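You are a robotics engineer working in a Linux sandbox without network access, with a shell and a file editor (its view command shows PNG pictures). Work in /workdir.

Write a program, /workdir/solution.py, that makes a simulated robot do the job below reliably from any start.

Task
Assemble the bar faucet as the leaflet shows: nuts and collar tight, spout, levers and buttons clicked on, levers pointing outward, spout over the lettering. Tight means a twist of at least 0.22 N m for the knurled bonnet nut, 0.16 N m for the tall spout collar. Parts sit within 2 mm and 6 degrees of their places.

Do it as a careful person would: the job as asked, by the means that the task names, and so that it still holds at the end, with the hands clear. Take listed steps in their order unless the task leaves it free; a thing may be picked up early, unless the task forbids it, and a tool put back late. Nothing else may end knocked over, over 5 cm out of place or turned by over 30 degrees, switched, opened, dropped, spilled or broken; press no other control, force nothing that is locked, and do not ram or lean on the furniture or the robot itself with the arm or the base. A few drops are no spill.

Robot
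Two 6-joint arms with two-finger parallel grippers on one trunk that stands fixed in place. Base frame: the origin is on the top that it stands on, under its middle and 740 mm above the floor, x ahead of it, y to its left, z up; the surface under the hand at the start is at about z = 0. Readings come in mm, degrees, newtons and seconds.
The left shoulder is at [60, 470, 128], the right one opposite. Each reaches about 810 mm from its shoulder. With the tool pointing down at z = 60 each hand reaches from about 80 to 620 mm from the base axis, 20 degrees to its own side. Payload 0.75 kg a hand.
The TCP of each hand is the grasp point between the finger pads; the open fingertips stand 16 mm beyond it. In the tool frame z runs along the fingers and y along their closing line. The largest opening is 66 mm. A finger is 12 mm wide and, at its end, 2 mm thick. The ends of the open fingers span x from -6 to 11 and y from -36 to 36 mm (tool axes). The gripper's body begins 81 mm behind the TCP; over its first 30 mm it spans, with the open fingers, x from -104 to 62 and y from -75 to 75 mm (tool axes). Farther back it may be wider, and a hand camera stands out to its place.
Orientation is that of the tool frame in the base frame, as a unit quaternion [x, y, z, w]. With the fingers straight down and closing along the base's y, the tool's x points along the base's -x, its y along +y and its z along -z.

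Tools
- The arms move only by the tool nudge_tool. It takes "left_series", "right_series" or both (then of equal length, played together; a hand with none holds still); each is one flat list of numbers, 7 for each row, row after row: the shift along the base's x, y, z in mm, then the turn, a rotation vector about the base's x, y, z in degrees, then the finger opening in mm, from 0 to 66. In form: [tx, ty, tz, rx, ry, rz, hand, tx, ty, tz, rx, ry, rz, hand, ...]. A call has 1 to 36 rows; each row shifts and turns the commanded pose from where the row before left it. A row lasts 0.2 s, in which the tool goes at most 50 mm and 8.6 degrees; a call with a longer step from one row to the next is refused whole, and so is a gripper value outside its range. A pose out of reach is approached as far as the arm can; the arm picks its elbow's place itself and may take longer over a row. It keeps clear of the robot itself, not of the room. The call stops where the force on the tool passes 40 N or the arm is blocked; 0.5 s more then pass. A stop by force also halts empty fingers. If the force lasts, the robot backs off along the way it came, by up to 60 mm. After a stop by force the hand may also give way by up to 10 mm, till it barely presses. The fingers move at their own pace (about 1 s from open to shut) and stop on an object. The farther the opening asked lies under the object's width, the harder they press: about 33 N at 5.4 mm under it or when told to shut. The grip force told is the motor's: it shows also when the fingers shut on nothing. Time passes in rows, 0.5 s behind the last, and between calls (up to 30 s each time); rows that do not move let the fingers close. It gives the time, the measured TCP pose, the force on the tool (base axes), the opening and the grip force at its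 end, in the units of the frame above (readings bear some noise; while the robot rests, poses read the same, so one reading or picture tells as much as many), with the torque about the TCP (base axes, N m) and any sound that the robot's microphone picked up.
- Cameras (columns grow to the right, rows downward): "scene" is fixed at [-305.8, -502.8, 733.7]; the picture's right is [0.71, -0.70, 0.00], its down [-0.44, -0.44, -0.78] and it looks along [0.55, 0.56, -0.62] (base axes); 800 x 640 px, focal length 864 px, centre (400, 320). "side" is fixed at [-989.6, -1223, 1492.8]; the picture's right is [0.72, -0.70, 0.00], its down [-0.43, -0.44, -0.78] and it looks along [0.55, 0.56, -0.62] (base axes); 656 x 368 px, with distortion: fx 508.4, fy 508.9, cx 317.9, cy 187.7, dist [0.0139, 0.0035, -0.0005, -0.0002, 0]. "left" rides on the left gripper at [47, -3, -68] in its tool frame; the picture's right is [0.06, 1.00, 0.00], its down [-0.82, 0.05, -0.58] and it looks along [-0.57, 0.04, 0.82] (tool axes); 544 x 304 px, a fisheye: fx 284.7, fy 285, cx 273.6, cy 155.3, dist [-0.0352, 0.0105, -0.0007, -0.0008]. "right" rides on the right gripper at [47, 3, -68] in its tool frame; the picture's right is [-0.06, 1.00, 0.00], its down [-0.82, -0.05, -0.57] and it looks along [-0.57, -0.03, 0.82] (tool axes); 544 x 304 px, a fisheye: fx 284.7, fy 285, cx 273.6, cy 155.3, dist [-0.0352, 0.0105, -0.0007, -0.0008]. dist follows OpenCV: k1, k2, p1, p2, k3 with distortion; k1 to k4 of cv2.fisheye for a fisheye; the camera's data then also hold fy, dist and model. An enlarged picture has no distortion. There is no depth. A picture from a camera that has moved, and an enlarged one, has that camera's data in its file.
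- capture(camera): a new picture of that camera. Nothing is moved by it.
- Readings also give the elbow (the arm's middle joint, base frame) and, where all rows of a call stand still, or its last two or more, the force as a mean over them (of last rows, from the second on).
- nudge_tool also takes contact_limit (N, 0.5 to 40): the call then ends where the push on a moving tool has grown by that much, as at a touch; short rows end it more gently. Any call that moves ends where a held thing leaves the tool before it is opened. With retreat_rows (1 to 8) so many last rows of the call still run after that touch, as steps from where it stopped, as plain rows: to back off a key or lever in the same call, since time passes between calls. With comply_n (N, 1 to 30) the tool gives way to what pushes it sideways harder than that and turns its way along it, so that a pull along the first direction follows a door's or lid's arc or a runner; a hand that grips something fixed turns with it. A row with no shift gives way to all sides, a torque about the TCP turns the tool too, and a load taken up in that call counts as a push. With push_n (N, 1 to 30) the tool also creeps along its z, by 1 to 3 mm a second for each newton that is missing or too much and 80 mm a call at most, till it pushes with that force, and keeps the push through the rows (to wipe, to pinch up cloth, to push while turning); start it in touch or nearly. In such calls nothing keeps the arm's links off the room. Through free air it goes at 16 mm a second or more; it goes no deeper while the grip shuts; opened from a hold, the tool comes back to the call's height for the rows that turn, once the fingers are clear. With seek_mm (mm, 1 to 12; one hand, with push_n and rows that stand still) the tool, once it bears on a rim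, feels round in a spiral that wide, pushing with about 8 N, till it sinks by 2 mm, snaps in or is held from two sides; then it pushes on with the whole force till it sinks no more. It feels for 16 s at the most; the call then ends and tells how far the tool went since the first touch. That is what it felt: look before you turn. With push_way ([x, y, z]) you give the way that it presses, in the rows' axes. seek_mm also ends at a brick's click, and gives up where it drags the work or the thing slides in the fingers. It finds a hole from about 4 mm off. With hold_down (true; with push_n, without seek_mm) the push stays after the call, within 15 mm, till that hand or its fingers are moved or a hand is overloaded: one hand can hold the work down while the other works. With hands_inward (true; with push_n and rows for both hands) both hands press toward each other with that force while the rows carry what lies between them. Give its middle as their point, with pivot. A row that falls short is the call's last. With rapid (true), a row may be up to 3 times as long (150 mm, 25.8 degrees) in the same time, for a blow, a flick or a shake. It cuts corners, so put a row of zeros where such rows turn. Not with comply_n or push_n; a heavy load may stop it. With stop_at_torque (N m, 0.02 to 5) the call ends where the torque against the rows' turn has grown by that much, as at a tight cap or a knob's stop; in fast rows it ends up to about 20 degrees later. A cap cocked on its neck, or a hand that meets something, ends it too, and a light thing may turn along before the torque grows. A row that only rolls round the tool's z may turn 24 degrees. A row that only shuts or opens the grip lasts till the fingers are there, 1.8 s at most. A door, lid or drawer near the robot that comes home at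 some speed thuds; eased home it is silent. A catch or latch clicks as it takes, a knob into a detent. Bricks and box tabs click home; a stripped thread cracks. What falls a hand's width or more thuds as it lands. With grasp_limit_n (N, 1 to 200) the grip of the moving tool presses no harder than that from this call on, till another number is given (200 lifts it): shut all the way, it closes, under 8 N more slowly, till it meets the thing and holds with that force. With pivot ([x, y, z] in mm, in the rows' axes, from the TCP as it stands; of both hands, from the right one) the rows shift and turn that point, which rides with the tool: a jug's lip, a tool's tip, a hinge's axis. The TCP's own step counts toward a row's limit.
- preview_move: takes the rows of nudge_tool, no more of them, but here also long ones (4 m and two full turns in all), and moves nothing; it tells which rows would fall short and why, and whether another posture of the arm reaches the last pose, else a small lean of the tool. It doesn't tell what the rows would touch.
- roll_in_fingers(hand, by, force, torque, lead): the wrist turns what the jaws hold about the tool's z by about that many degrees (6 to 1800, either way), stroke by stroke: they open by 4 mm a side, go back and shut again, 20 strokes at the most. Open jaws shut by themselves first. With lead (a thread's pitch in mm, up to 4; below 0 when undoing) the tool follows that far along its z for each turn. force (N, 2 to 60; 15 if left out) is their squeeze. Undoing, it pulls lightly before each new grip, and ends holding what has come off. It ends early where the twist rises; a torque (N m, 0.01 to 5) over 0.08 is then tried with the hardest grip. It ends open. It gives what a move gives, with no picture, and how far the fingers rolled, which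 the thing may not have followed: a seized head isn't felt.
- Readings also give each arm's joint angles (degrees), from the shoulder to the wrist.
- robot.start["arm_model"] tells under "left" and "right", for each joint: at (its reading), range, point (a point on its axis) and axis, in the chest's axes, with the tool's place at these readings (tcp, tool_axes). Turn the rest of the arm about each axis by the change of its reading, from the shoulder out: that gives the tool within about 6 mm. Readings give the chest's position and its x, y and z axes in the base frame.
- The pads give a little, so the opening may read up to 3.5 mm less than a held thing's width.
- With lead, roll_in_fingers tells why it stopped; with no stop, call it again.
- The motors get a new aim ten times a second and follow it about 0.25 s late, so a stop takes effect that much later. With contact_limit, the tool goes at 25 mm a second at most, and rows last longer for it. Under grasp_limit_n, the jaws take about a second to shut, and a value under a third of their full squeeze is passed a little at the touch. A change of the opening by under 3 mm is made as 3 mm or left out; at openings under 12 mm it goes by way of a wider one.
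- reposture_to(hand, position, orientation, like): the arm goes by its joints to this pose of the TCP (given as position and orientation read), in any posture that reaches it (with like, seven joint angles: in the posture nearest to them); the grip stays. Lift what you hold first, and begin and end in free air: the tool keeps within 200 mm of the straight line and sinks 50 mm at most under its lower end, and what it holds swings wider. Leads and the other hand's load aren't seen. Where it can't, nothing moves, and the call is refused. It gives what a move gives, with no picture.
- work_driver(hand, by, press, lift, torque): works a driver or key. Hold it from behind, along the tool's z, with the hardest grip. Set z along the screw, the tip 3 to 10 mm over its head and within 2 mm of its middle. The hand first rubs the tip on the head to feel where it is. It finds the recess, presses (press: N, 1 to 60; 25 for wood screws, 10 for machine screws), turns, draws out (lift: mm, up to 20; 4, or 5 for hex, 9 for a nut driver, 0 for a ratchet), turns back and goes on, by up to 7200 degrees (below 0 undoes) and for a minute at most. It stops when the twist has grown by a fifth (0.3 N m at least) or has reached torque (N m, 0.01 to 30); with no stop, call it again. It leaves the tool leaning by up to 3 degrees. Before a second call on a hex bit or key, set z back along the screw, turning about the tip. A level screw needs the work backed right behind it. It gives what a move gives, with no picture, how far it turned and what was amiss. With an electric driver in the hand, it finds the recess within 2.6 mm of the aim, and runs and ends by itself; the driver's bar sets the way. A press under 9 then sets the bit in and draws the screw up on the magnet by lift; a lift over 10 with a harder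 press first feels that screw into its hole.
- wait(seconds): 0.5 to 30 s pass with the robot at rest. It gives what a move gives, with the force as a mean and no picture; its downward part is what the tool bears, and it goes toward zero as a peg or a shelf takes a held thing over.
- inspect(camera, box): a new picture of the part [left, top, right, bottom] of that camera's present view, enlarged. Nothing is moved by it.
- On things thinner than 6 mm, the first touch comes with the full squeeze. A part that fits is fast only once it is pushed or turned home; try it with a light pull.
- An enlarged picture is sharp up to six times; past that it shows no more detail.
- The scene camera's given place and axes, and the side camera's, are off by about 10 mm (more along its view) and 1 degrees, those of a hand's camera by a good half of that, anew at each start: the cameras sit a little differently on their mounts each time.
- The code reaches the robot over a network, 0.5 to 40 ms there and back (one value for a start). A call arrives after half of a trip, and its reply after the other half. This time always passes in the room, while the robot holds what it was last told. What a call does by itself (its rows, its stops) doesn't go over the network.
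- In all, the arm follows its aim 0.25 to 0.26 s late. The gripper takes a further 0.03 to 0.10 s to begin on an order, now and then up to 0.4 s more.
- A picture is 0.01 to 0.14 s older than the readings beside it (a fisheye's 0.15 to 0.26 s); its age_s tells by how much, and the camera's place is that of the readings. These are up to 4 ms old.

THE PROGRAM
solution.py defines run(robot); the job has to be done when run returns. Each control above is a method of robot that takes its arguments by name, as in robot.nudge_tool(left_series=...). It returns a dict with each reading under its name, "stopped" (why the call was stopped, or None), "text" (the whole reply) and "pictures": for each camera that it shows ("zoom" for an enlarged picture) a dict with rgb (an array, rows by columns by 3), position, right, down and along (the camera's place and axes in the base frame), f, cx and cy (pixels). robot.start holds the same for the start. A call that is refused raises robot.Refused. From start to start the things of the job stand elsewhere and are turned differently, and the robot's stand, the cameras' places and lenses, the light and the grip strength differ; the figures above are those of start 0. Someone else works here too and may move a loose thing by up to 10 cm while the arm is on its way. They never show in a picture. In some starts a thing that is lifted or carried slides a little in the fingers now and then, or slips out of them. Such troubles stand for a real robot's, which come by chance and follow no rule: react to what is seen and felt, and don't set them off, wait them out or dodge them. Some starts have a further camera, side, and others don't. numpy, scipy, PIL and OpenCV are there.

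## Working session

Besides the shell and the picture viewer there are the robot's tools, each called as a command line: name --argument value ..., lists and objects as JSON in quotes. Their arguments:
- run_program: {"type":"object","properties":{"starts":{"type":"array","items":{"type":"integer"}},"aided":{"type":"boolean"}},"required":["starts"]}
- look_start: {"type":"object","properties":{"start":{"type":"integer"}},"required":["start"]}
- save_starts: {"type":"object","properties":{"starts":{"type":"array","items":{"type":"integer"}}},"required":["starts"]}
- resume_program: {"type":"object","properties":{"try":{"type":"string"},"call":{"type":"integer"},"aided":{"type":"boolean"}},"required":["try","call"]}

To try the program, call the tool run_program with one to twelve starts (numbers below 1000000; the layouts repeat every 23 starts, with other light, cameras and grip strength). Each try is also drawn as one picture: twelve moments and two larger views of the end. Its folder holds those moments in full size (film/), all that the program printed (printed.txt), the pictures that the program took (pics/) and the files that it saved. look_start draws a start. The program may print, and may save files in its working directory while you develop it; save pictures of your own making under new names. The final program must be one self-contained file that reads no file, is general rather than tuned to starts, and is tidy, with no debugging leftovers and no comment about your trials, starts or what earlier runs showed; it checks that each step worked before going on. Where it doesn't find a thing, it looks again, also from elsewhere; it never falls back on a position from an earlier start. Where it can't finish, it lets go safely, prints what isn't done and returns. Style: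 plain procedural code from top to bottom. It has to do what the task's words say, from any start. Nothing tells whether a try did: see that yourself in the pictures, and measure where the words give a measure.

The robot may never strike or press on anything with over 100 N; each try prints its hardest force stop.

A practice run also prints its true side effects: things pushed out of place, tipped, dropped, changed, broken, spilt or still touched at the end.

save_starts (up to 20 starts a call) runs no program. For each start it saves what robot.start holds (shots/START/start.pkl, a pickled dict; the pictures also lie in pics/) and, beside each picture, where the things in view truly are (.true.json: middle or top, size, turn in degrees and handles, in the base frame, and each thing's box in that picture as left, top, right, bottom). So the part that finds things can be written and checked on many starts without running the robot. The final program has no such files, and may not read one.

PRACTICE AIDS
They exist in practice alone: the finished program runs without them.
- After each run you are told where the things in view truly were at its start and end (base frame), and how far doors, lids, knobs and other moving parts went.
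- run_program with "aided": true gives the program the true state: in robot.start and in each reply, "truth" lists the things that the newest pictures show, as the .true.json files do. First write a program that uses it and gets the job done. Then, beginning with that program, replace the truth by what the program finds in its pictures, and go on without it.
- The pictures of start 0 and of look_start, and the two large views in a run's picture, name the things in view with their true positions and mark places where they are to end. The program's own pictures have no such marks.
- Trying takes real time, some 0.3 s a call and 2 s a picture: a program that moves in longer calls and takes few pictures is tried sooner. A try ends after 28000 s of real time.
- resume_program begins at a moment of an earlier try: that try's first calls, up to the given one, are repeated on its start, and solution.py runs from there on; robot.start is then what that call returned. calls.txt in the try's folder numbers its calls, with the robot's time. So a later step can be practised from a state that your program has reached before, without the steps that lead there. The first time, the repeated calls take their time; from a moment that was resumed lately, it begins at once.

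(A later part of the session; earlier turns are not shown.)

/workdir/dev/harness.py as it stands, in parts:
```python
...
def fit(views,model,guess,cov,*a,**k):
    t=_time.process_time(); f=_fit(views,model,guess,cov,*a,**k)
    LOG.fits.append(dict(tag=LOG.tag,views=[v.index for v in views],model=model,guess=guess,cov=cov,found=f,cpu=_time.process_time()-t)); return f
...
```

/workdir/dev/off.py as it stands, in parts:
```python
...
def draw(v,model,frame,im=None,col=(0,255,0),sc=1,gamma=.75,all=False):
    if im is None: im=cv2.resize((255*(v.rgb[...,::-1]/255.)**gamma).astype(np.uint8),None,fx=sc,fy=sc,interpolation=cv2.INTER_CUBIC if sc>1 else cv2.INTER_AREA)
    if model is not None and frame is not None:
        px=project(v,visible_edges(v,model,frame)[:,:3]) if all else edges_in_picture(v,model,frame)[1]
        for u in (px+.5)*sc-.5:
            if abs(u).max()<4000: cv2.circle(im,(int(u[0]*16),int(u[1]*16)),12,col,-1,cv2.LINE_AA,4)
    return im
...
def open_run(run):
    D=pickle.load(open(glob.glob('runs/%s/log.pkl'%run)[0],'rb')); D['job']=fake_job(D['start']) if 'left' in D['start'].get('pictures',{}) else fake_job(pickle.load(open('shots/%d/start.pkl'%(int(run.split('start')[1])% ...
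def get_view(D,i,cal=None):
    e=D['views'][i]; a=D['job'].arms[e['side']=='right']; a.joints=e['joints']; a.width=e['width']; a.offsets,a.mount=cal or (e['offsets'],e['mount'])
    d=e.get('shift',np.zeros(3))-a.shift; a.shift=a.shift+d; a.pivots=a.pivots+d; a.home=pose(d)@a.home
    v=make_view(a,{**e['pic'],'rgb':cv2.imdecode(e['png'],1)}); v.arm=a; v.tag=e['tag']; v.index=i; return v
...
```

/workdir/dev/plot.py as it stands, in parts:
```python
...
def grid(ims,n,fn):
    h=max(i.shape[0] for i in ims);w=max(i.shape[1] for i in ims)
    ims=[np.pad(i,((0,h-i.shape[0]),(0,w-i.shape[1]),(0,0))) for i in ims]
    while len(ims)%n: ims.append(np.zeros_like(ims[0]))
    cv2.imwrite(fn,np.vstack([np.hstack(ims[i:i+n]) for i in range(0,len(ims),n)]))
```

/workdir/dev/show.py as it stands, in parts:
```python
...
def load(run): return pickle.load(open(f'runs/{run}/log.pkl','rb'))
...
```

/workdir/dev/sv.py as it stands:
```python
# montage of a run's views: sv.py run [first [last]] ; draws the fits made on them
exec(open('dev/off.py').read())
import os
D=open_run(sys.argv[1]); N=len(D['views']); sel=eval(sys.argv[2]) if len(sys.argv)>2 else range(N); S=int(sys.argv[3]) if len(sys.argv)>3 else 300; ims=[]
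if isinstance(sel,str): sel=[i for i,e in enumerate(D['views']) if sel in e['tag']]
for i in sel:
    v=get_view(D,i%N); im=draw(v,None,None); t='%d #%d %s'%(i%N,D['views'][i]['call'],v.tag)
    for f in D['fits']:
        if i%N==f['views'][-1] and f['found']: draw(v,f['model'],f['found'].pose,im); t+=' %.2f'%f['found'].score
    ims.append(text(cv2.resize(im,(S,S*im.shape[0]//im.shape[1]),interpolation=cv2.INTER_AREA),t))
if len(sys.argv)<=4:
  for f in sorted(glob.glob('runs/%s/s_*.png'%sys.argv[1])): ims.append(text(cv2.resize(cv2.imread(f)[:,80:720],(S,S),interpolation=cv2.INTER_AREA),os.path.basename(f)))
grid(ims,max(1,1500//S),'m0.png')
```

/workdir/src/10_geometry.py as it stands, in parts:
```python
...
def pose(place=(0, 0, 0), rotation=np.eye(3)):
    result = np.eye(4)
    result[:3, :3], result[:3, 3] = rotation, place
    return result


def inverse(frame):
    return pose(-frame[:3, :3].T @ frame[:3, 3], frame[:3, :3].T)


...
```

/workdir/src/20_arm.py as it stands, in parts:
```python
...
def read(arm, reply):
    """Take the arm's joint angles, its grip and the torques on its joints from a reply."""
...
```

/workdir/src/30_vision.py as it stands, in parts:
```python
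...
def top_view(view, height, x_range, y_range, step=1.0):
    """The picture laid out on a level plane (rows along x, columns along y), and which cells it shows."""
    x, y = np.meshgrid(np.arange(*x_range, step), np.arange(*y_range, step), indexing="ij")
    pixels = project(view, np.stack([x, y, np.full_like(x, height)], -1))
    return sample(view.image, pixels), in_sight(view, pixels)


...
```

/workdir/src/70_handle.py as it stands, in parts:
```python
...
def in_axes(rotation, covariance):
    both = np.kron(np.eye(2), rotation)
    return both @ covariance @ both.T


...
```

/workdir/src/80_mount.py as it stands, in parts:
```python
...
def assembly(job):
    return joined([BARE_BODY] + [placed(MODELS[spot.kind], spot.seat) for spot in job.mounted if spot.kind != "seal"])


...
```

```bash
cd /workdir && head -70 runs/028_start0/printed.txt; python dev/sv.py 028_start2 "range(50,80)" 250 x; ls runs/028_start2
```

```text
shifts [array([-4.09,  4.26,  0.  ]), array([-7.32, -4.23,  0.  ])]
STATE cal call 48
not zoomed []
the cover at the middle port left in hand [ 4.2  -0.21 10.66] [ 0.  0. -1.]
   TRUE the cover at the middle port ['[  1.   1. -28.] yaw 92 tilt 0'] body [248.   7.] 2
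the seal at the hot port left in hand [ 2.24 -0.27 12.26] [ 0. -0. -1.]
   TRUE the seal at the hot port ['[ -0.2  51.  -21. ] yaw 153 tilt 0'] body [248.   7.] 2
the seal at the middle port left in hand [ 4.63 -0.27 13.27] [ 0.01 -0.   -1.  ]
   TRUE the seal at the middle port ['[  0.   1. -21.] yaw 29 tilt 0'] body [248.   7.] 2
the seal at the cold port left in hand [ 1.91 -0.26 12.05] [ 0.01 -0.01 -1.  ]
   TRUE the seal at the cold port ['[  1.3 -50.1 -21. ] yaw 22 tilt 0'] body [248.   7.] 2
the cartridge at the hot port left in hand [ 2.4  -0.28 12.53] [-0.02 -0.   -1.  ]
   TRUE the cartridge at the hot port ['[-0.2 51.   8. ] yaw -129 tilt 0'] body [248.   7.] 2
the cartridge at the cold port right in hand [ 2.85 -0.01 13.04] [-0.01  0.   -1.  ]
   TRUE the cartridge at the cold port ['[  0.2 -51.    8. ] yaw -130 tilt 0'] body [248.   7.] 2
the nut at the hot port left in hand [ 0.26 -0.27 13.78] [-0. -0. -1.]
   #319 put nut stopped in row 27 (left hand): the torque grew by the amount asked
turned 1125.8999917860808
   TRUE the nut at the hot port ['[-0.3 51.1 -2. ] yaw -160 tilt 0'] body [246.  12.] 3
the nut at the cold port right in hand [-0.06 -0.1  13.21] [ 0.   -0.01 -1.  ]
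   #420 put nut stopped in row 22 (right hand): the torque grew by the amount asked
turned 1087.9999948574352
   TRUE the nut at the cold port ['[  0.3 -51.1  -2. ] yaw 158 tilt 0'] body [245.  10.] 3
collar [0.09 0.27 0.31 0.09 0.14 0.09 0.1  0.46 0.45 0.09 0.11 0.11]
the collar at the middle port left in hand [ 2.55 -0.16 20.09] [-0. -0. -1.]
   #537 put collar stopped in row 18 (left hand): the torque grew by the amount asked
turned 1076.90000089504
   TRUE the collar at the middle port ['[ 0. -0.  4.] yaw -82 tilt 0'] body [245.  11.] 3
the red lever at the hot port right in hand [ 2.72 -0.03 10.56] [-0.25  0.   -0.97]
   579 sunk part [ 0.6 50.4 30.9] tilt 1.3 w 26.9 tq [-0.5 -0.6 -3.1 -0.1  0.4 -0. ] Fz 9.2
   TRUE the red lever at the hot port ['[-0.1 75.1 30. ] yaw -86 tilt 0'] body [245.  11.] 3
   #594 press heard: snap
   bear 10 tip [-0.  50.5 40.5] tilt 15.4 F [7.4, 15.9, 19.9]
   bear 0 tip [-0.1 50.9 40.7] tilt 15.6 F [0.0, -0.5, -0.9]
True
   TRUE the red lever at the hot port ['[-0.1 75.1 29. ] yaw -85 tilt 0'] body [245.  11.] 3
the blue lever at the cold port right in hand [ 3.83 -0.06 13.11] [-0. -0. -1.]
   622 sunk part [  0.4 -51.3  31.1] tilt 0.1 w 27.0 tq [-0.7 -1.5 -2.6  0.   0.2  0. ] Fz 7.5
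   TRUE the blue lever at the cold port ['[  0.  -76.1  31. ] yaw -87 tilt 0'] body [245.  11.] 3
   bear 10 tip [ -0.1 -51.   40.1] tilt 1.7 F [3.4, 7.4, 15.9]
   bear 15 tip [ -0.  -51.2  40. ] tilt 1.7 F [3.0, 3.7, 18.0]
   #633 press heard: snap
   bear 20 tip [ -0.  -51.2  39.3] tilt 1.7 F [7.6, 16.0, 27.4]
   bear 0 tip [ -1.3 -51.9  40.3] tilt 1.3 F [-4.1, -12.1, -7.5]
True
   TRUE the blue lever at the cold port ['[  0.  -76.1  29. ] yaw -87 tilt 0'] body [245.  11.] 3
the red button at the hot port left in hand [ 3.22 -0.22 15.91] [ 0.03 -0.01 -1.  ]
   679 sunk part [-0.2 51.  46.5] tilt 0.3 w 14.5 tq [-0.2 -1.4 -1.7  0.1  0.4  0. ] Fz 6.1
   TRUE the red button at the hot port ['[-0.4 50.1 45. ] yaw 153 tilt 0'] body [245.  11.] 3
   #688 press heard: snap
   bear 10 tip [-0.6 51.7 50.4] tilt 0.7 F [6.1, -11.5, 20.2]
   bear 0 tip [-0.5 51.7 50.6] tilt 0.7 F [0.5, -2.2, -1.7]
True
   TRUE the red button at the hot port ['[ 0.6 50.  44. ] yaw 153 tilt 0'] body [245.  11.] 3
the blue button at the cold port right in hand [ 2.72 -0.07 15.72] [ 0.02  0.   -1.  ]
   715 sunk part [  0.1 -50.6  46.7] tilt 0.5 w 14.5 tq [-0.3 -0.3 -1.8 -0.   0.4  0. ] Fz 5.9
   TRUE the blue button at the cold port ['[  0.3 -51.1  45. ] yaw -77 tilt 0'] body [245.  11.] 3
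   #724 press heard: snap
   bear 10 tip [  0.5 -50.4  50.3] tilt 0.9 F [1.6, 2.5, 16.8]
   bear 0 tip [ -0.6 -52.2  50.3] tilt 0.6 F [-2.6, -6.4, -1.3]
True
   TRUE the blue button at the cold port ['[  0.3 -51.1  44. ] yaw -77 tilt 0'] body [245.  11.] 3
the spout at the middle port right in hand [-9.26 -0.02 22.15] [ 0.75 -0.   -0.66]
   747 hover part [ 0.6 -0.1 75.4] tilt 0.3 w 12.9 tq [ 0.4 -1.3 -1.8 -0.1  0.4 -0.1] Fz 6.0
   748  part [ 0.6 -0.1 75.5] tilt 0.3 w 12.9 tq [ 0.4 -1.3 -1.8 -0.1  0.4 -0.1] Fz 6.0
   760 sunk part [ 0.6  0.  28.7] tilt 0.3 w 12.9 tq [-1.7 -3.4 -0.5  0.1 -0.1  0. ] Fz 6.2
   TRUE the spout at the middle port ['[-42.1  -0.8  75. ] yaw -87 tilt 0'] body [245.  11.] 3
   #762 press heard: snap
   bear 10 tip [ 1.3  1.9 41.4] tilt 48.7 F [11.2, 17.2, 19.0]
   bear 0 tip [ 1.   2.1 41. ] tilt 49.0 F [3.1, 2.7, -2.4]
calls.txt
film
film.png
log.pkl
pics
printed.txt
solution.py
state_cal.pklTraceback (most recent call last):
  File "/workdir/dev/sv.py", line 7, in <module>
    v=get_view(D,i%N); im=draw(v,None,None); t='%d #%d %s'%(i%N,D['views'][i]['call'],v.tag)
                                                                ~~~~~~~~~~^^^
IndexError: list index out of range
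```

View /workdir/runs/028_start0/film.png

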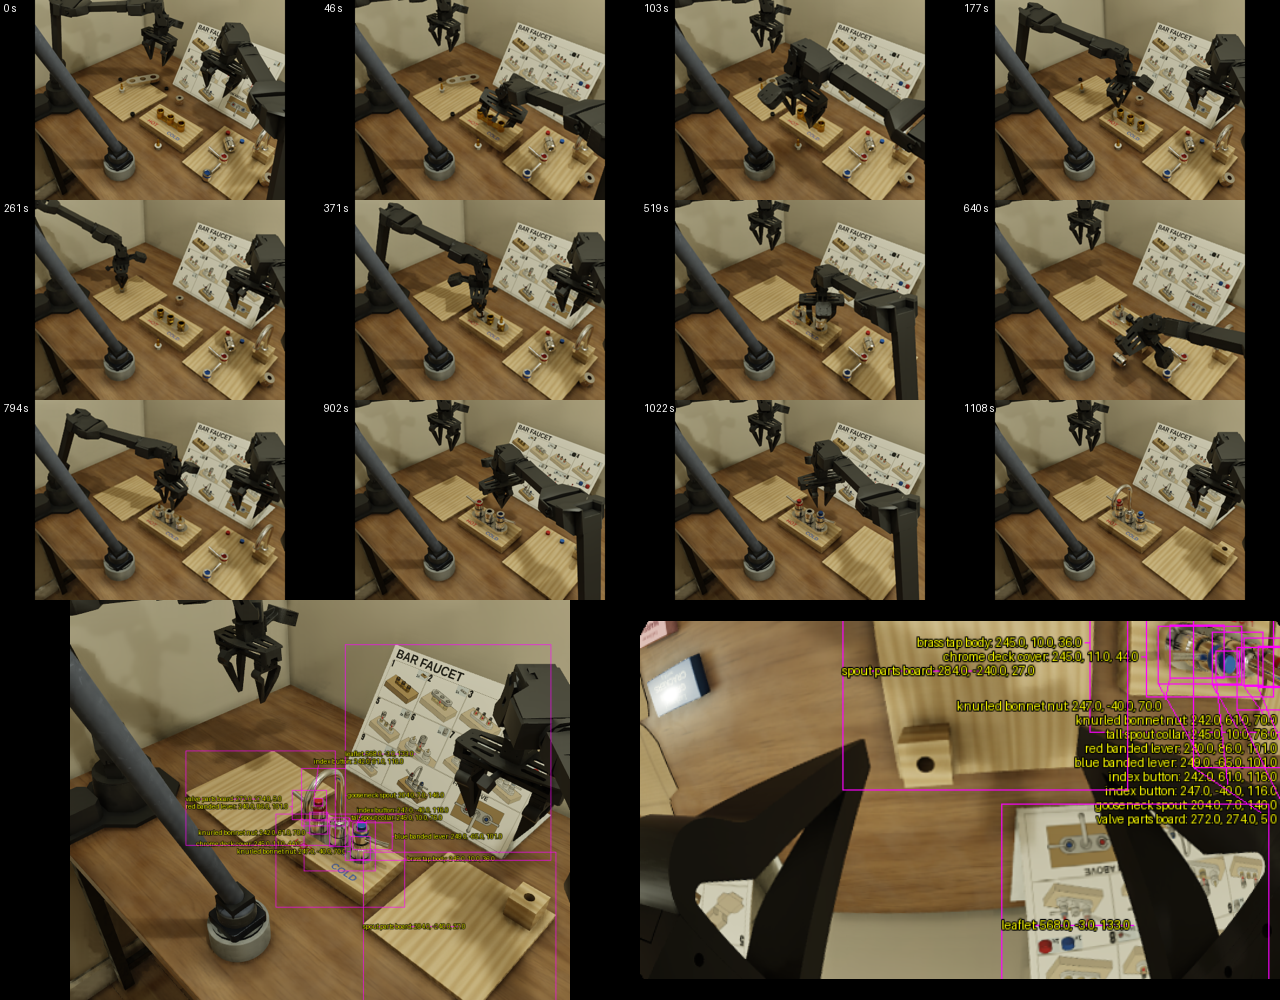

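```bash
cd /workdir
python dev/sv.py 028_start2 "range(55,75)" 300 x; cat runs/028_start2/calls.txt | sed -n 96,125p | cut -c1-220
```

```text
96 100.1 s nudge_tool
97 100.1 s capture
98 108.2 s nudge_tool
99 109.0 s nudge_tool
100 112.3 s nudge_tool
101 112.3 s inspect
102 119.7 s nudge_tool
103 119.7 s inspect
104 121.2 s nudge_tool
105 122.3 s nudge_tool
106 123.2 s nudge_tool
107 123.2 s inspect
108 124.6 s nudge_tool
109 125.6 s nudge_tool
110 126.5 s nudge_tool
111 127.8 s nudge_tool
112 129.3 s nudge_tool
113 129.3 s inspect
114 137.8 s nudge_tool
115 140.1 s nudge_tool
116 140.1 s inspect
117 140.2 s inspect
118 141.6 s nudge_tool
119 142.7 s nudge_tool
120 143.7 s nudge_tool
121 144.6 s nudge_tool
122 145.5 s nudge_tool
123 146.8 s nudge_tool
124 148.1 s nudge_tool
125 149.4 s nudge_tool
```

```bash
cd /workdir && python - <<'E'
exec(open('dev/off.py').read())
D=open_run('028_start2'); print(len(D['views'])); print([(i,e['call'],e['tag']) for i,e in enumerate(D['views']) if e['call']>98])
E
python dev/sv.py 028_start2 "range(55,72)" 300 x 2>&1 | tail -1
```

```text
78
[(60, 101, 'get cover'), (61, 103, 'get cover'), (62, 107, 'get cover'), (63, 113, 'get cover'), (64, 116, 'put cover'), (65, 117, 'put cover'), (66, 131, 'get seal'), (67, 133, 'get seal'), (68, 137, 'get seal'), (69, 142, 'get seal'), (70, 144, 'put seal'), (71, 145, 'put seal'), (72, 156, 'get seal'), (73, 158, 'get seal'), (74, 162, 'get seal'), (75, 167, 'get seal'), (76, 169, 'put seal'), (77, 170, 'put seal')]
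```

```bash
cd /workdir && python dev/sv.py 028_start2 "[60,61,62,63,64,65,70,71]" 375 x 2>&1 | tail -1
```

```text
(no output)
```

View /workdir/m0.png

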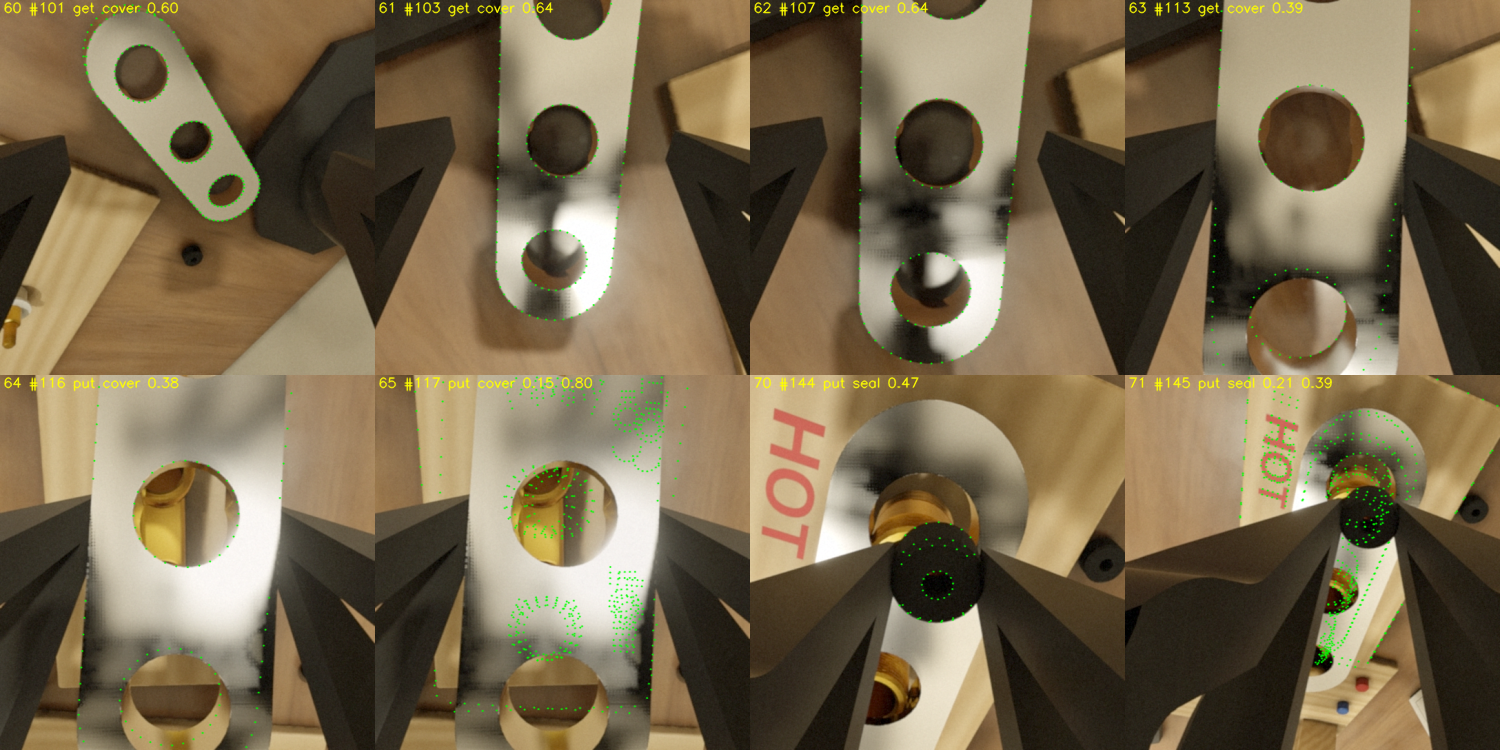

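```bash
cd /workdir && cat > dev/f1.py <<'E'
exec(open('dev/off.py').read())
D=open_run('028_start2'); ims=[]
for f in D['fits']:
    if f['views'][-1] in (63,64):
        v=get_view(D,f['views'][-1]); 
        for p in (4,10,15):
            doubt=in_axes(v.tool[:3,:3],np.diag(np.r_[3,.5,3,np.radians([1,p,2])]**2))
            g=fit([v],f['model'],f['guess'],doubt); H=inverse(v.tool)@g.pose
            print(v.index,p,g.score,g.count,H[:3,3],H[:3,2],(inverse(v.tool)@f['guess'])[:3,2:].T)
            ims.append(draw(v,f['model'],g.pose))
grid([cv2.resize(i,(450,450)) for i in ims],3,'m0.png')
E
python dev/f1.py
```

```text
63 4 0.3924997588901792 94 [ 3.78  0.07 13.44] [ 0.47  0.01 -0.88] [[ 0.42 -0.   -0.91]
 [ 3.88 -0.   10.51]]
63 10 0.3426491453244276 93 [ 3.6   0.24 13.44] [ 0.5  -0.01 -0.87] [[ 0.42 -0.   -0.91]
 [ 3.88 -0.   10.51]]
63 15 0.3409897786714867 92 [ 3.55  0.16 13.21] [ 0.52 -0.   -0.86] [[ 0.42 -0.   -0.91]
 [ 3.88 -0.   10.51]]
64 4 0.38588466382523756 91 [ 3.6  -0.16 12.57] [ 0.52  0.03 -0.85] [[ 0.47  0.01 -0.88]
 [ 3.78  0.07 13.44]]
64 10 0.3521336723615823 96 [ 3.67  0.11 13.57] [ 0.44  0.   -0.9 ] [[ 0.47  0.01 -0.88]
 [ 3.78  0.07 13.44]]
64 15 0.6182220399981438 84 [ 3.43  0.08 11.33] [ 0.61 -0.   -0.79] [[ 0.47  0.01 -0.88]
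 [ 3.78  0.07 13.44]]
```

View /workdir/m0.png

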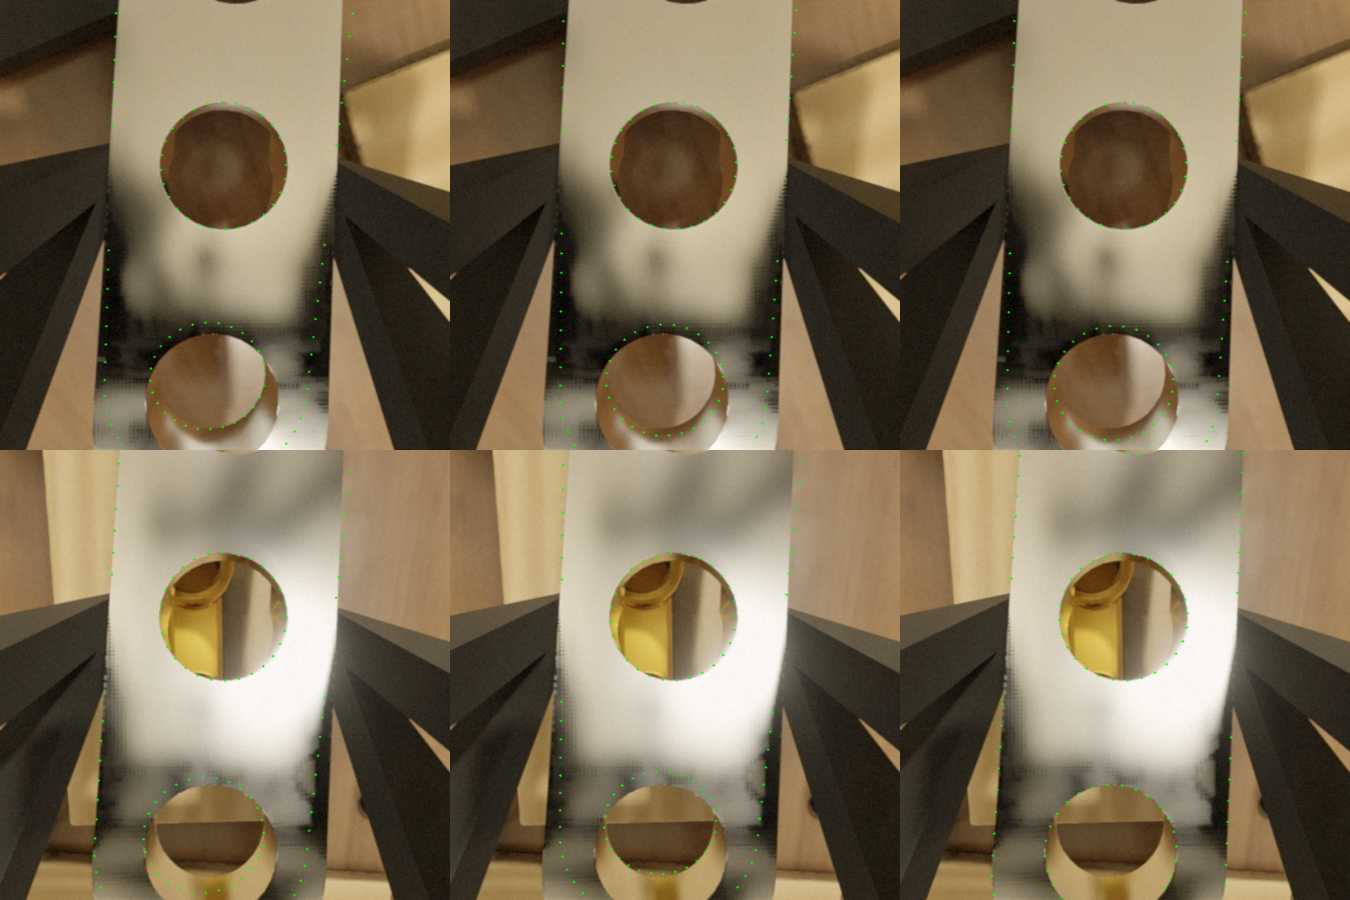

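```bash
cd /workdir && python dev/sv.py 028_start4 "'sweep'" 500 x && cp m0.png m1.png && python dev/sv.py 028_start4 "'zoom'" 300 x
```

```text
(no output)
```

View /workdir/m1.png

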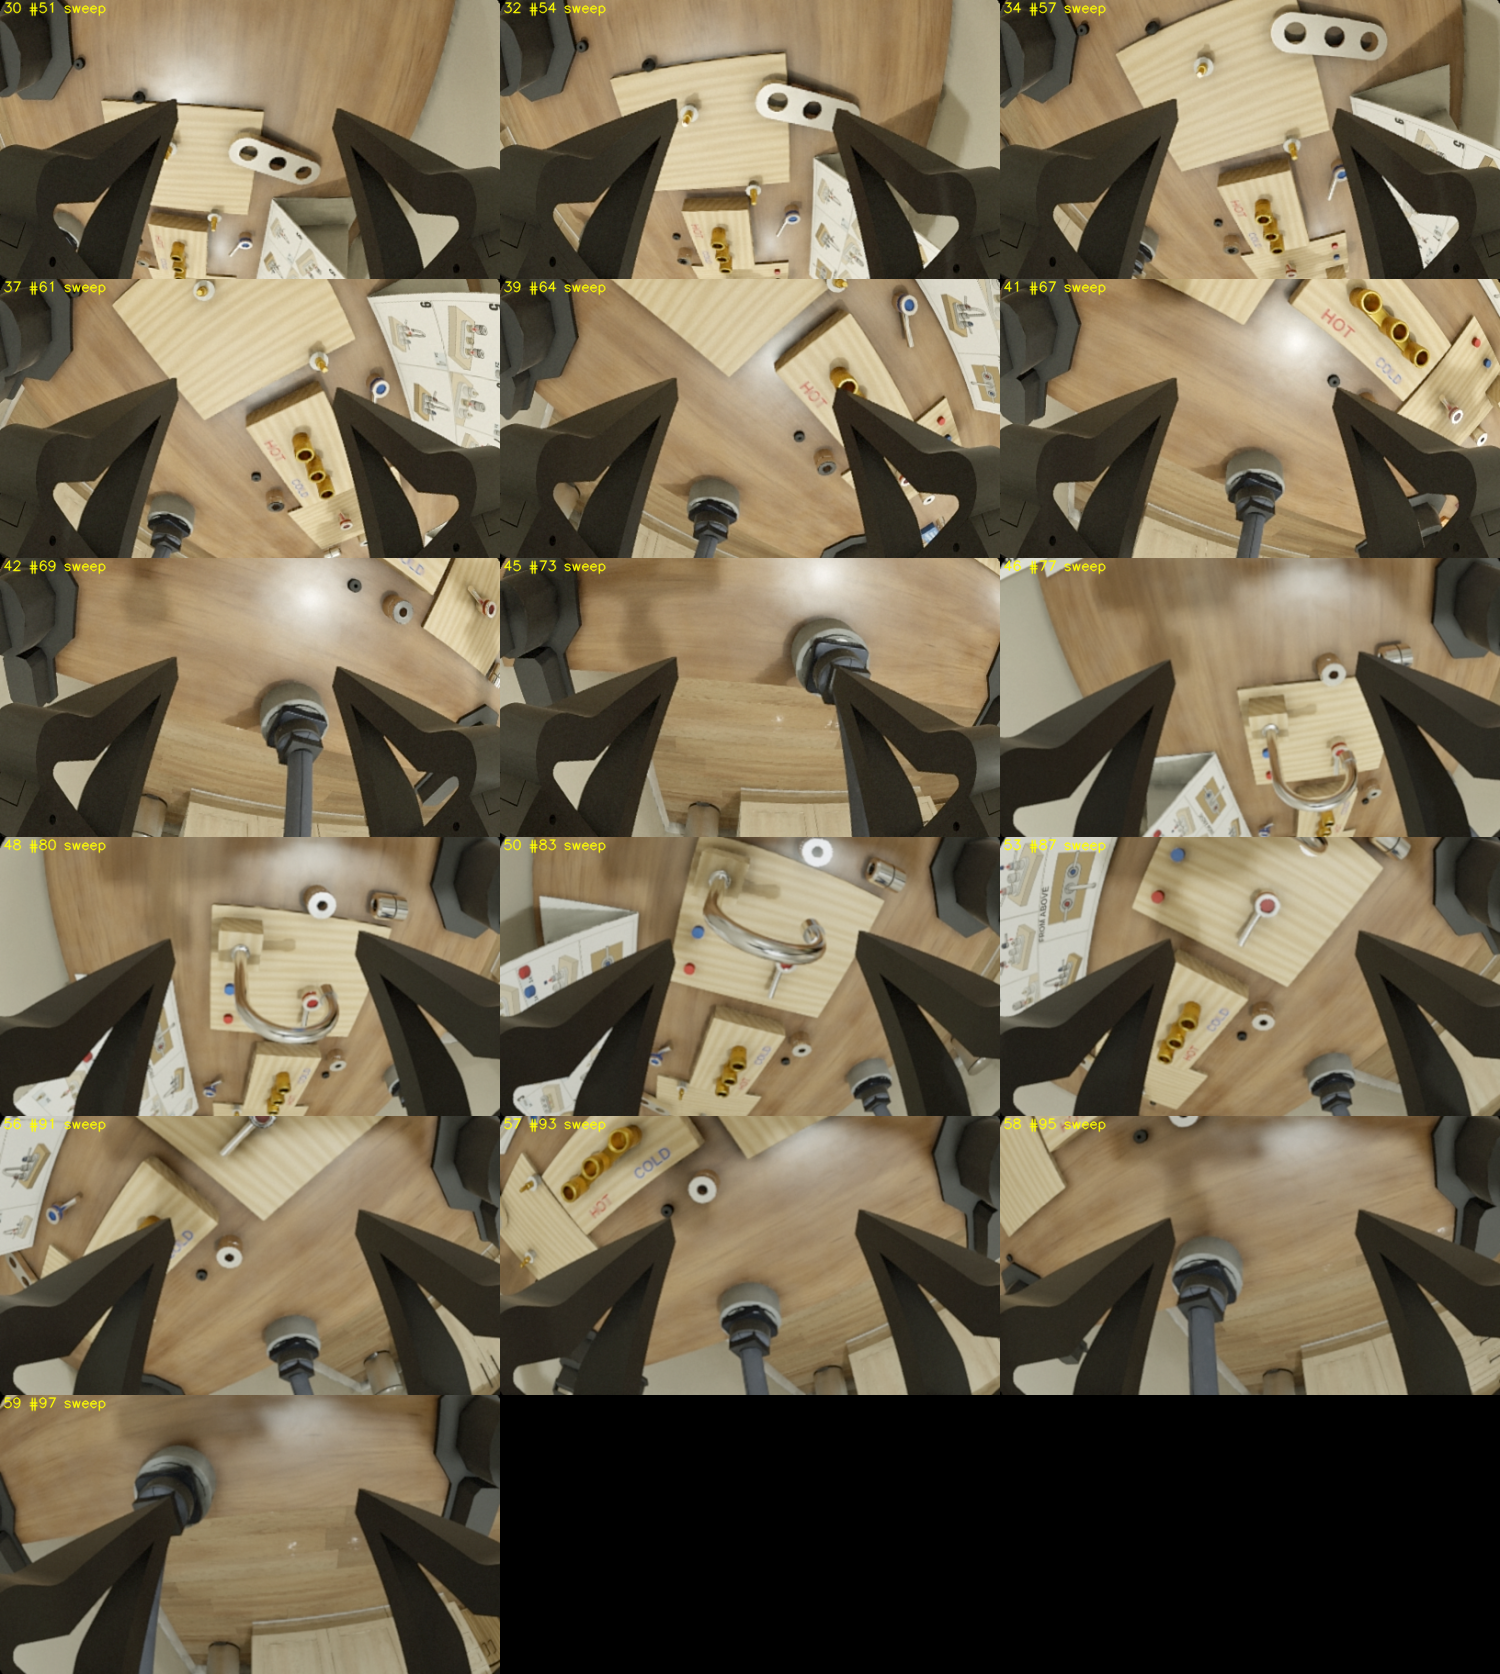

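View /workdir/m0.png

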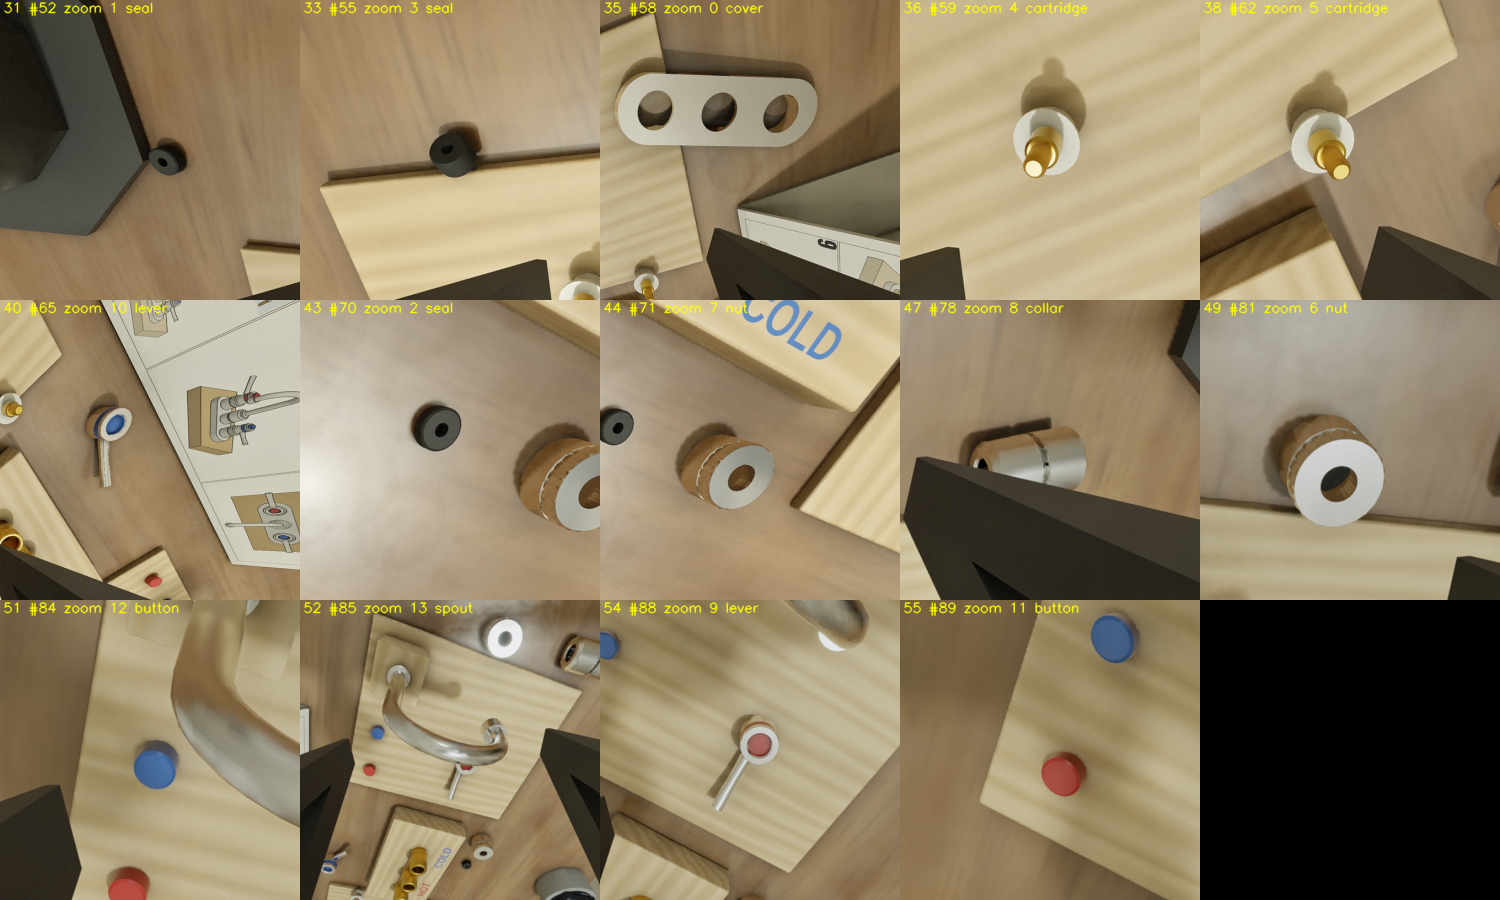

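```bash
cd /workdir && cat > dev/f2.py <<'E'
exec(open('dev/off.py').read())
import warnings; warnings.simplefilter('ignore')
ims=[]
for s in range(6):
    D=open_run('028_start%d'%s); V=[get_view(D,i) for i,e in enumerate(D['views']) if e['tag']=='sweep']
    L=[]
    for v in V:
        im,seen=top_view(v,10,(-20,640),(-600,600),2.0)
        x,y=np.meshgrid(np.arange(-20,640,2.),np.arange(-600,600,2.),indexing='ij'); c=v.pose[:3,3]
        seen&=np.hypot(x-c[0],y-c[1])<0.85*c[2]
        im=im.copy(); im[~seen]=np.nan; L.append(im)
    M=np.nanmedian(L,0); ims.append(np.clip(np.nan_to_num(np.exp(M)-30),0,255).astype(np.uint8)[::-1,::-1,::-1].copy())
    print(s,[np.nanmedian(np.array(L[k:k+8]).reshape(-1,3),0) for k in(0,8)])
grid(ims,2,'m0.png')
import json
for s in (0,1):
  for t in json.load(open('shots/%d/pics/000_side.true.json'%s))['things'] if glob.glob('shots/%d/pics/000_side.true.json'%s) else []:
    if any(w in t['name'] for w in('board','leaflet','goose')): print(t)
E
python dev/f2.py; ls shots/0/pics
```

```text
0 [array([5.15, 5.01, 4.71], dtype=float32), array([5.2 , 4.95, 4.57], dtype=float32)]
1 [array([5.17, 5.04, 4.84], dtype=float32), array([5.12, 4.99, 4.75], dtype=float32)]
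2 [array([5.21, 5.01, 4.7 ], dtype=float32), array([5.28, 5.09, 4.76], dtype=float32)]
3 [array([5.2 , 5.01, 4.68], dtype=float32), array([5.13, 4.93, 4.58], dtype=float32)]
4 [array([5.22, 5.06, 4.81], dtype=float32), array([5.12, 4.96, 4.69], dtype=float32)]
5 [array([5.15, 5.01, 4.77], dtype=float32), array([5.1 , 4.95, 4.66], dtype=float32)]
{'name': 'gooseneck spout', 'centre': [325.0, -310.0, 100.0], 'size': [22.0, 104.0, 176.0], 'yaw': -90.0, 'tilt': 3, 'foot_top_z': [10.0, 191.0], 'box': [389, 194, 401, 216]}
{'name': 'spout parts board', 'centre': [285.0, -240.0, 27.0], 'size': [220.0, 250.0, 54.0], 'yaw': -90.0, 'tilt': 0, 'foot_top_z': [0.0, 54.0], 'box': [333, 198, 409, 250]}
{'name': 'gooseneck spout', 'centre': [375.0, -310.0, 100.0], 'size': [22.0, 104.0, 176.0], 'yaw': -90.0, 'tilt': 3, 'foot_top_z': [10.0, 191.0], 'box': [400, 233, 439, 268]}
{'name': 'valve parts board', 'centre': [332.0, 263.0, 5.0], 'size': [220.0, 250.0, 10.0], 'yaw': -88.0, 'tilt': 0, 'foot_top_z': [0.0, 10.0], 'box': [249, 124, 350, 189]}
000_left.json
000_left.png
000_left.true.json
000_right.json
000_right.png
000_right.true.json
000_scene.json
000_scene.png
000_scene.true.json
000_side.json
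000_side.png
000_side.true.json
```

View /workdir/m0.png

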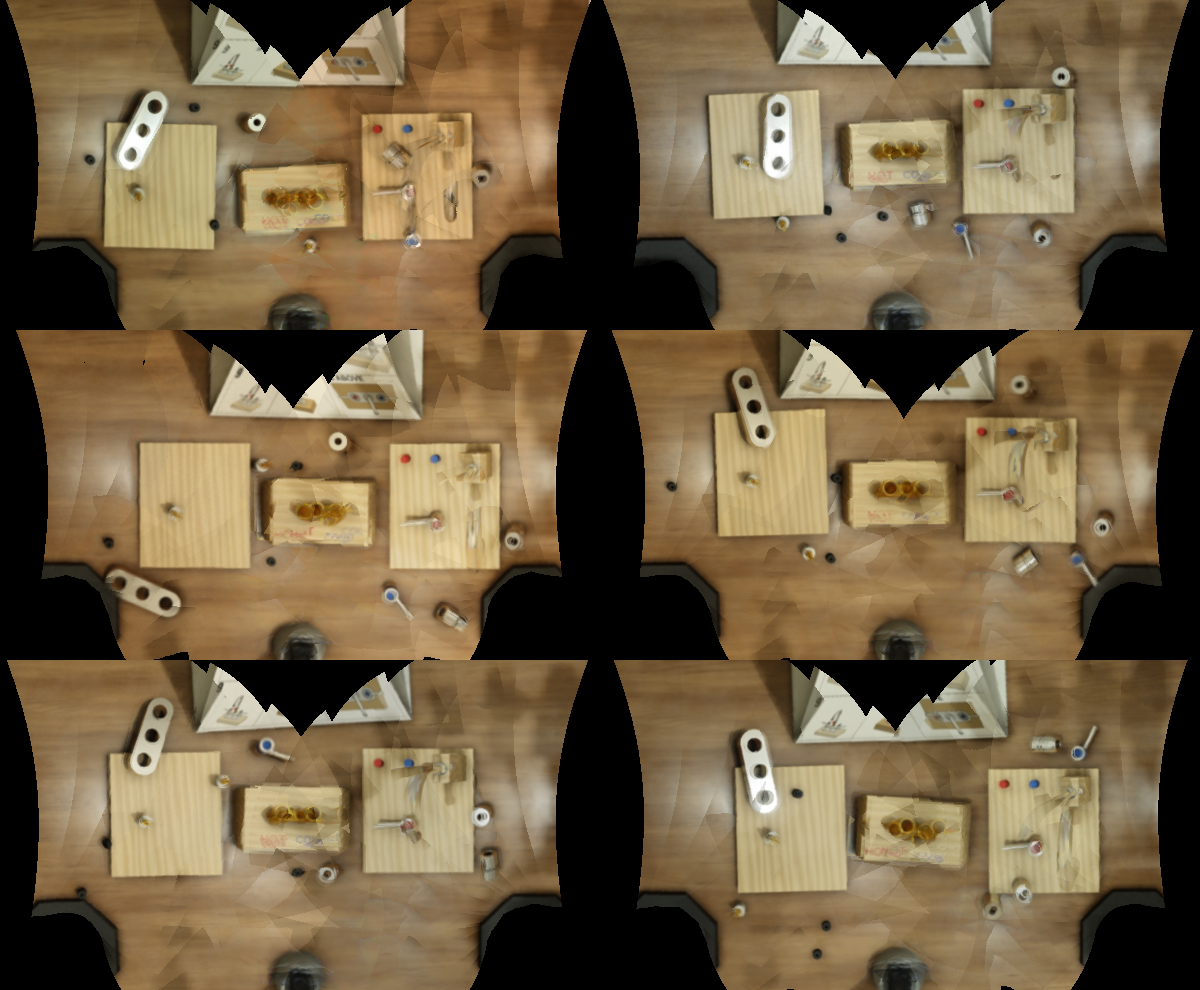

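```bash
cd /workdir && python - <<'E'
import json,glob
for s in range(12):
    seen={}
    for f in glob.glob('shots/%d/pics/*.true.json'%s):
        for t in json.load(open(f))['things']: seen[t['name'],tuple(t['centre'])]=t
    for t in seen.values():
        if 'leaflet' in t['name'] or s==0 and not any(w in t['name'] for w in('seal','nut','lever','button','cartr','collar','cover')): print(s,t['name'],t['centre'],t['size'],t['yaw'],t['tilt'])
print({t['name']:t['size'] for t in seen.values()})
E
cat dev/plot.py | head -30
```

```text
0 brass tap body [248.0, 7.0, 36.0] [220.0, 120.0, 72.0] -88.0 0
0 gooseneck spout [325.0, -310.0, 100.0] [22.0, 104.0, 176.0] -90.0 3
0 spout parts board [285.0, -240.0, 27.0] [220.0, 250.0, 54.0] -90.0 0
{'brass tap body': [220.0, 120.0, 72.0], 'chrome deck cover': [160.0, 50.0, 16.0], 'seat seal': [18.0, 18.0, 10.0], 'valve cartridge': [25.0, 25.0, 46.0], 'knurled bonnet nut': [35.0, 35.0, 32.0], 'tall spout collar': [35.0, 35.0, 44.0], 'red banded lever': [77.0, 28.0, 28.0], 'blue banded lever': [77.0, 28.0, 28.0], 'index button': [16.0, 16.0, 11.0], 'gooseneck spout': [22.0, 104.0, 176.0], 'spout parts board': [220.0, 250.0, 54.0]}
import numpy as np, cv2
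def panel(series,title='',w=400,h=260,eq=False):
    img=np.full((h,w,3),255,np.uint8)
    X=np.concatenate([np.asarray(s[0],float) for s in series]);Y=np.concatenate([np.asarray(s[1],float) for s in series])
    x0,x1,y0,y1=X.min(),X.max()+1e-9,Y.min(),Y.max()+1e-9
    cols=[(200,0,0),(0,140,0),(0,0,220),(0,140,200),(150,0,150),(90,90,90)]
    f=lambda x,y:(int(40+(x-x0)/(x1-x0)*(w-50)),int(h-20-(y-y0)/(y1-y0)*(h-45)))
    if y0<0<y1: cv2.line(img,f(x0,0),f(x1,0),(200,200,200))
    for i,s in enumerate(series):
        P=[f(a,b) for a,b in zip(s[0],s[1])]
        if len(s)<3:
            for a,b in zip(P,P[1:]): cv2.line(img,a,b,cols[i%6],1,cv2.LINE_AA)
        for a in P: cv2.circle(img,a,2,cols[i%6],-1)
    T=lambda t,p: cv2.putText(img,t,p,0,0.38,(0,0,0),1,cv2.LINE_AA)
    T(title,(45,12));T('%.3g'%y1,(0,25));T('%.3g'%y0,(0,h-20));T('%.3g'%x0,(40,h-5));T('%.3g'%x1,(w-40,h-5))
    return img
def grid(ims,n,fn):
    h=max(i.shape[0] for i in ims);w=max(i.shape[1] for i in ims)
    ims=[np.pad(i,((0,h-i.shape[0]),(0,w-i.shape[1]),(0,0))) for i in ims]
    while len(ims)%n: ims.append(np.zeros_like(ims[0]))
    cv2.imwrite(fn,np.vstack([np.hstack(ims[i:i+n]) for i in range(0,len(ims),n)]))
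```

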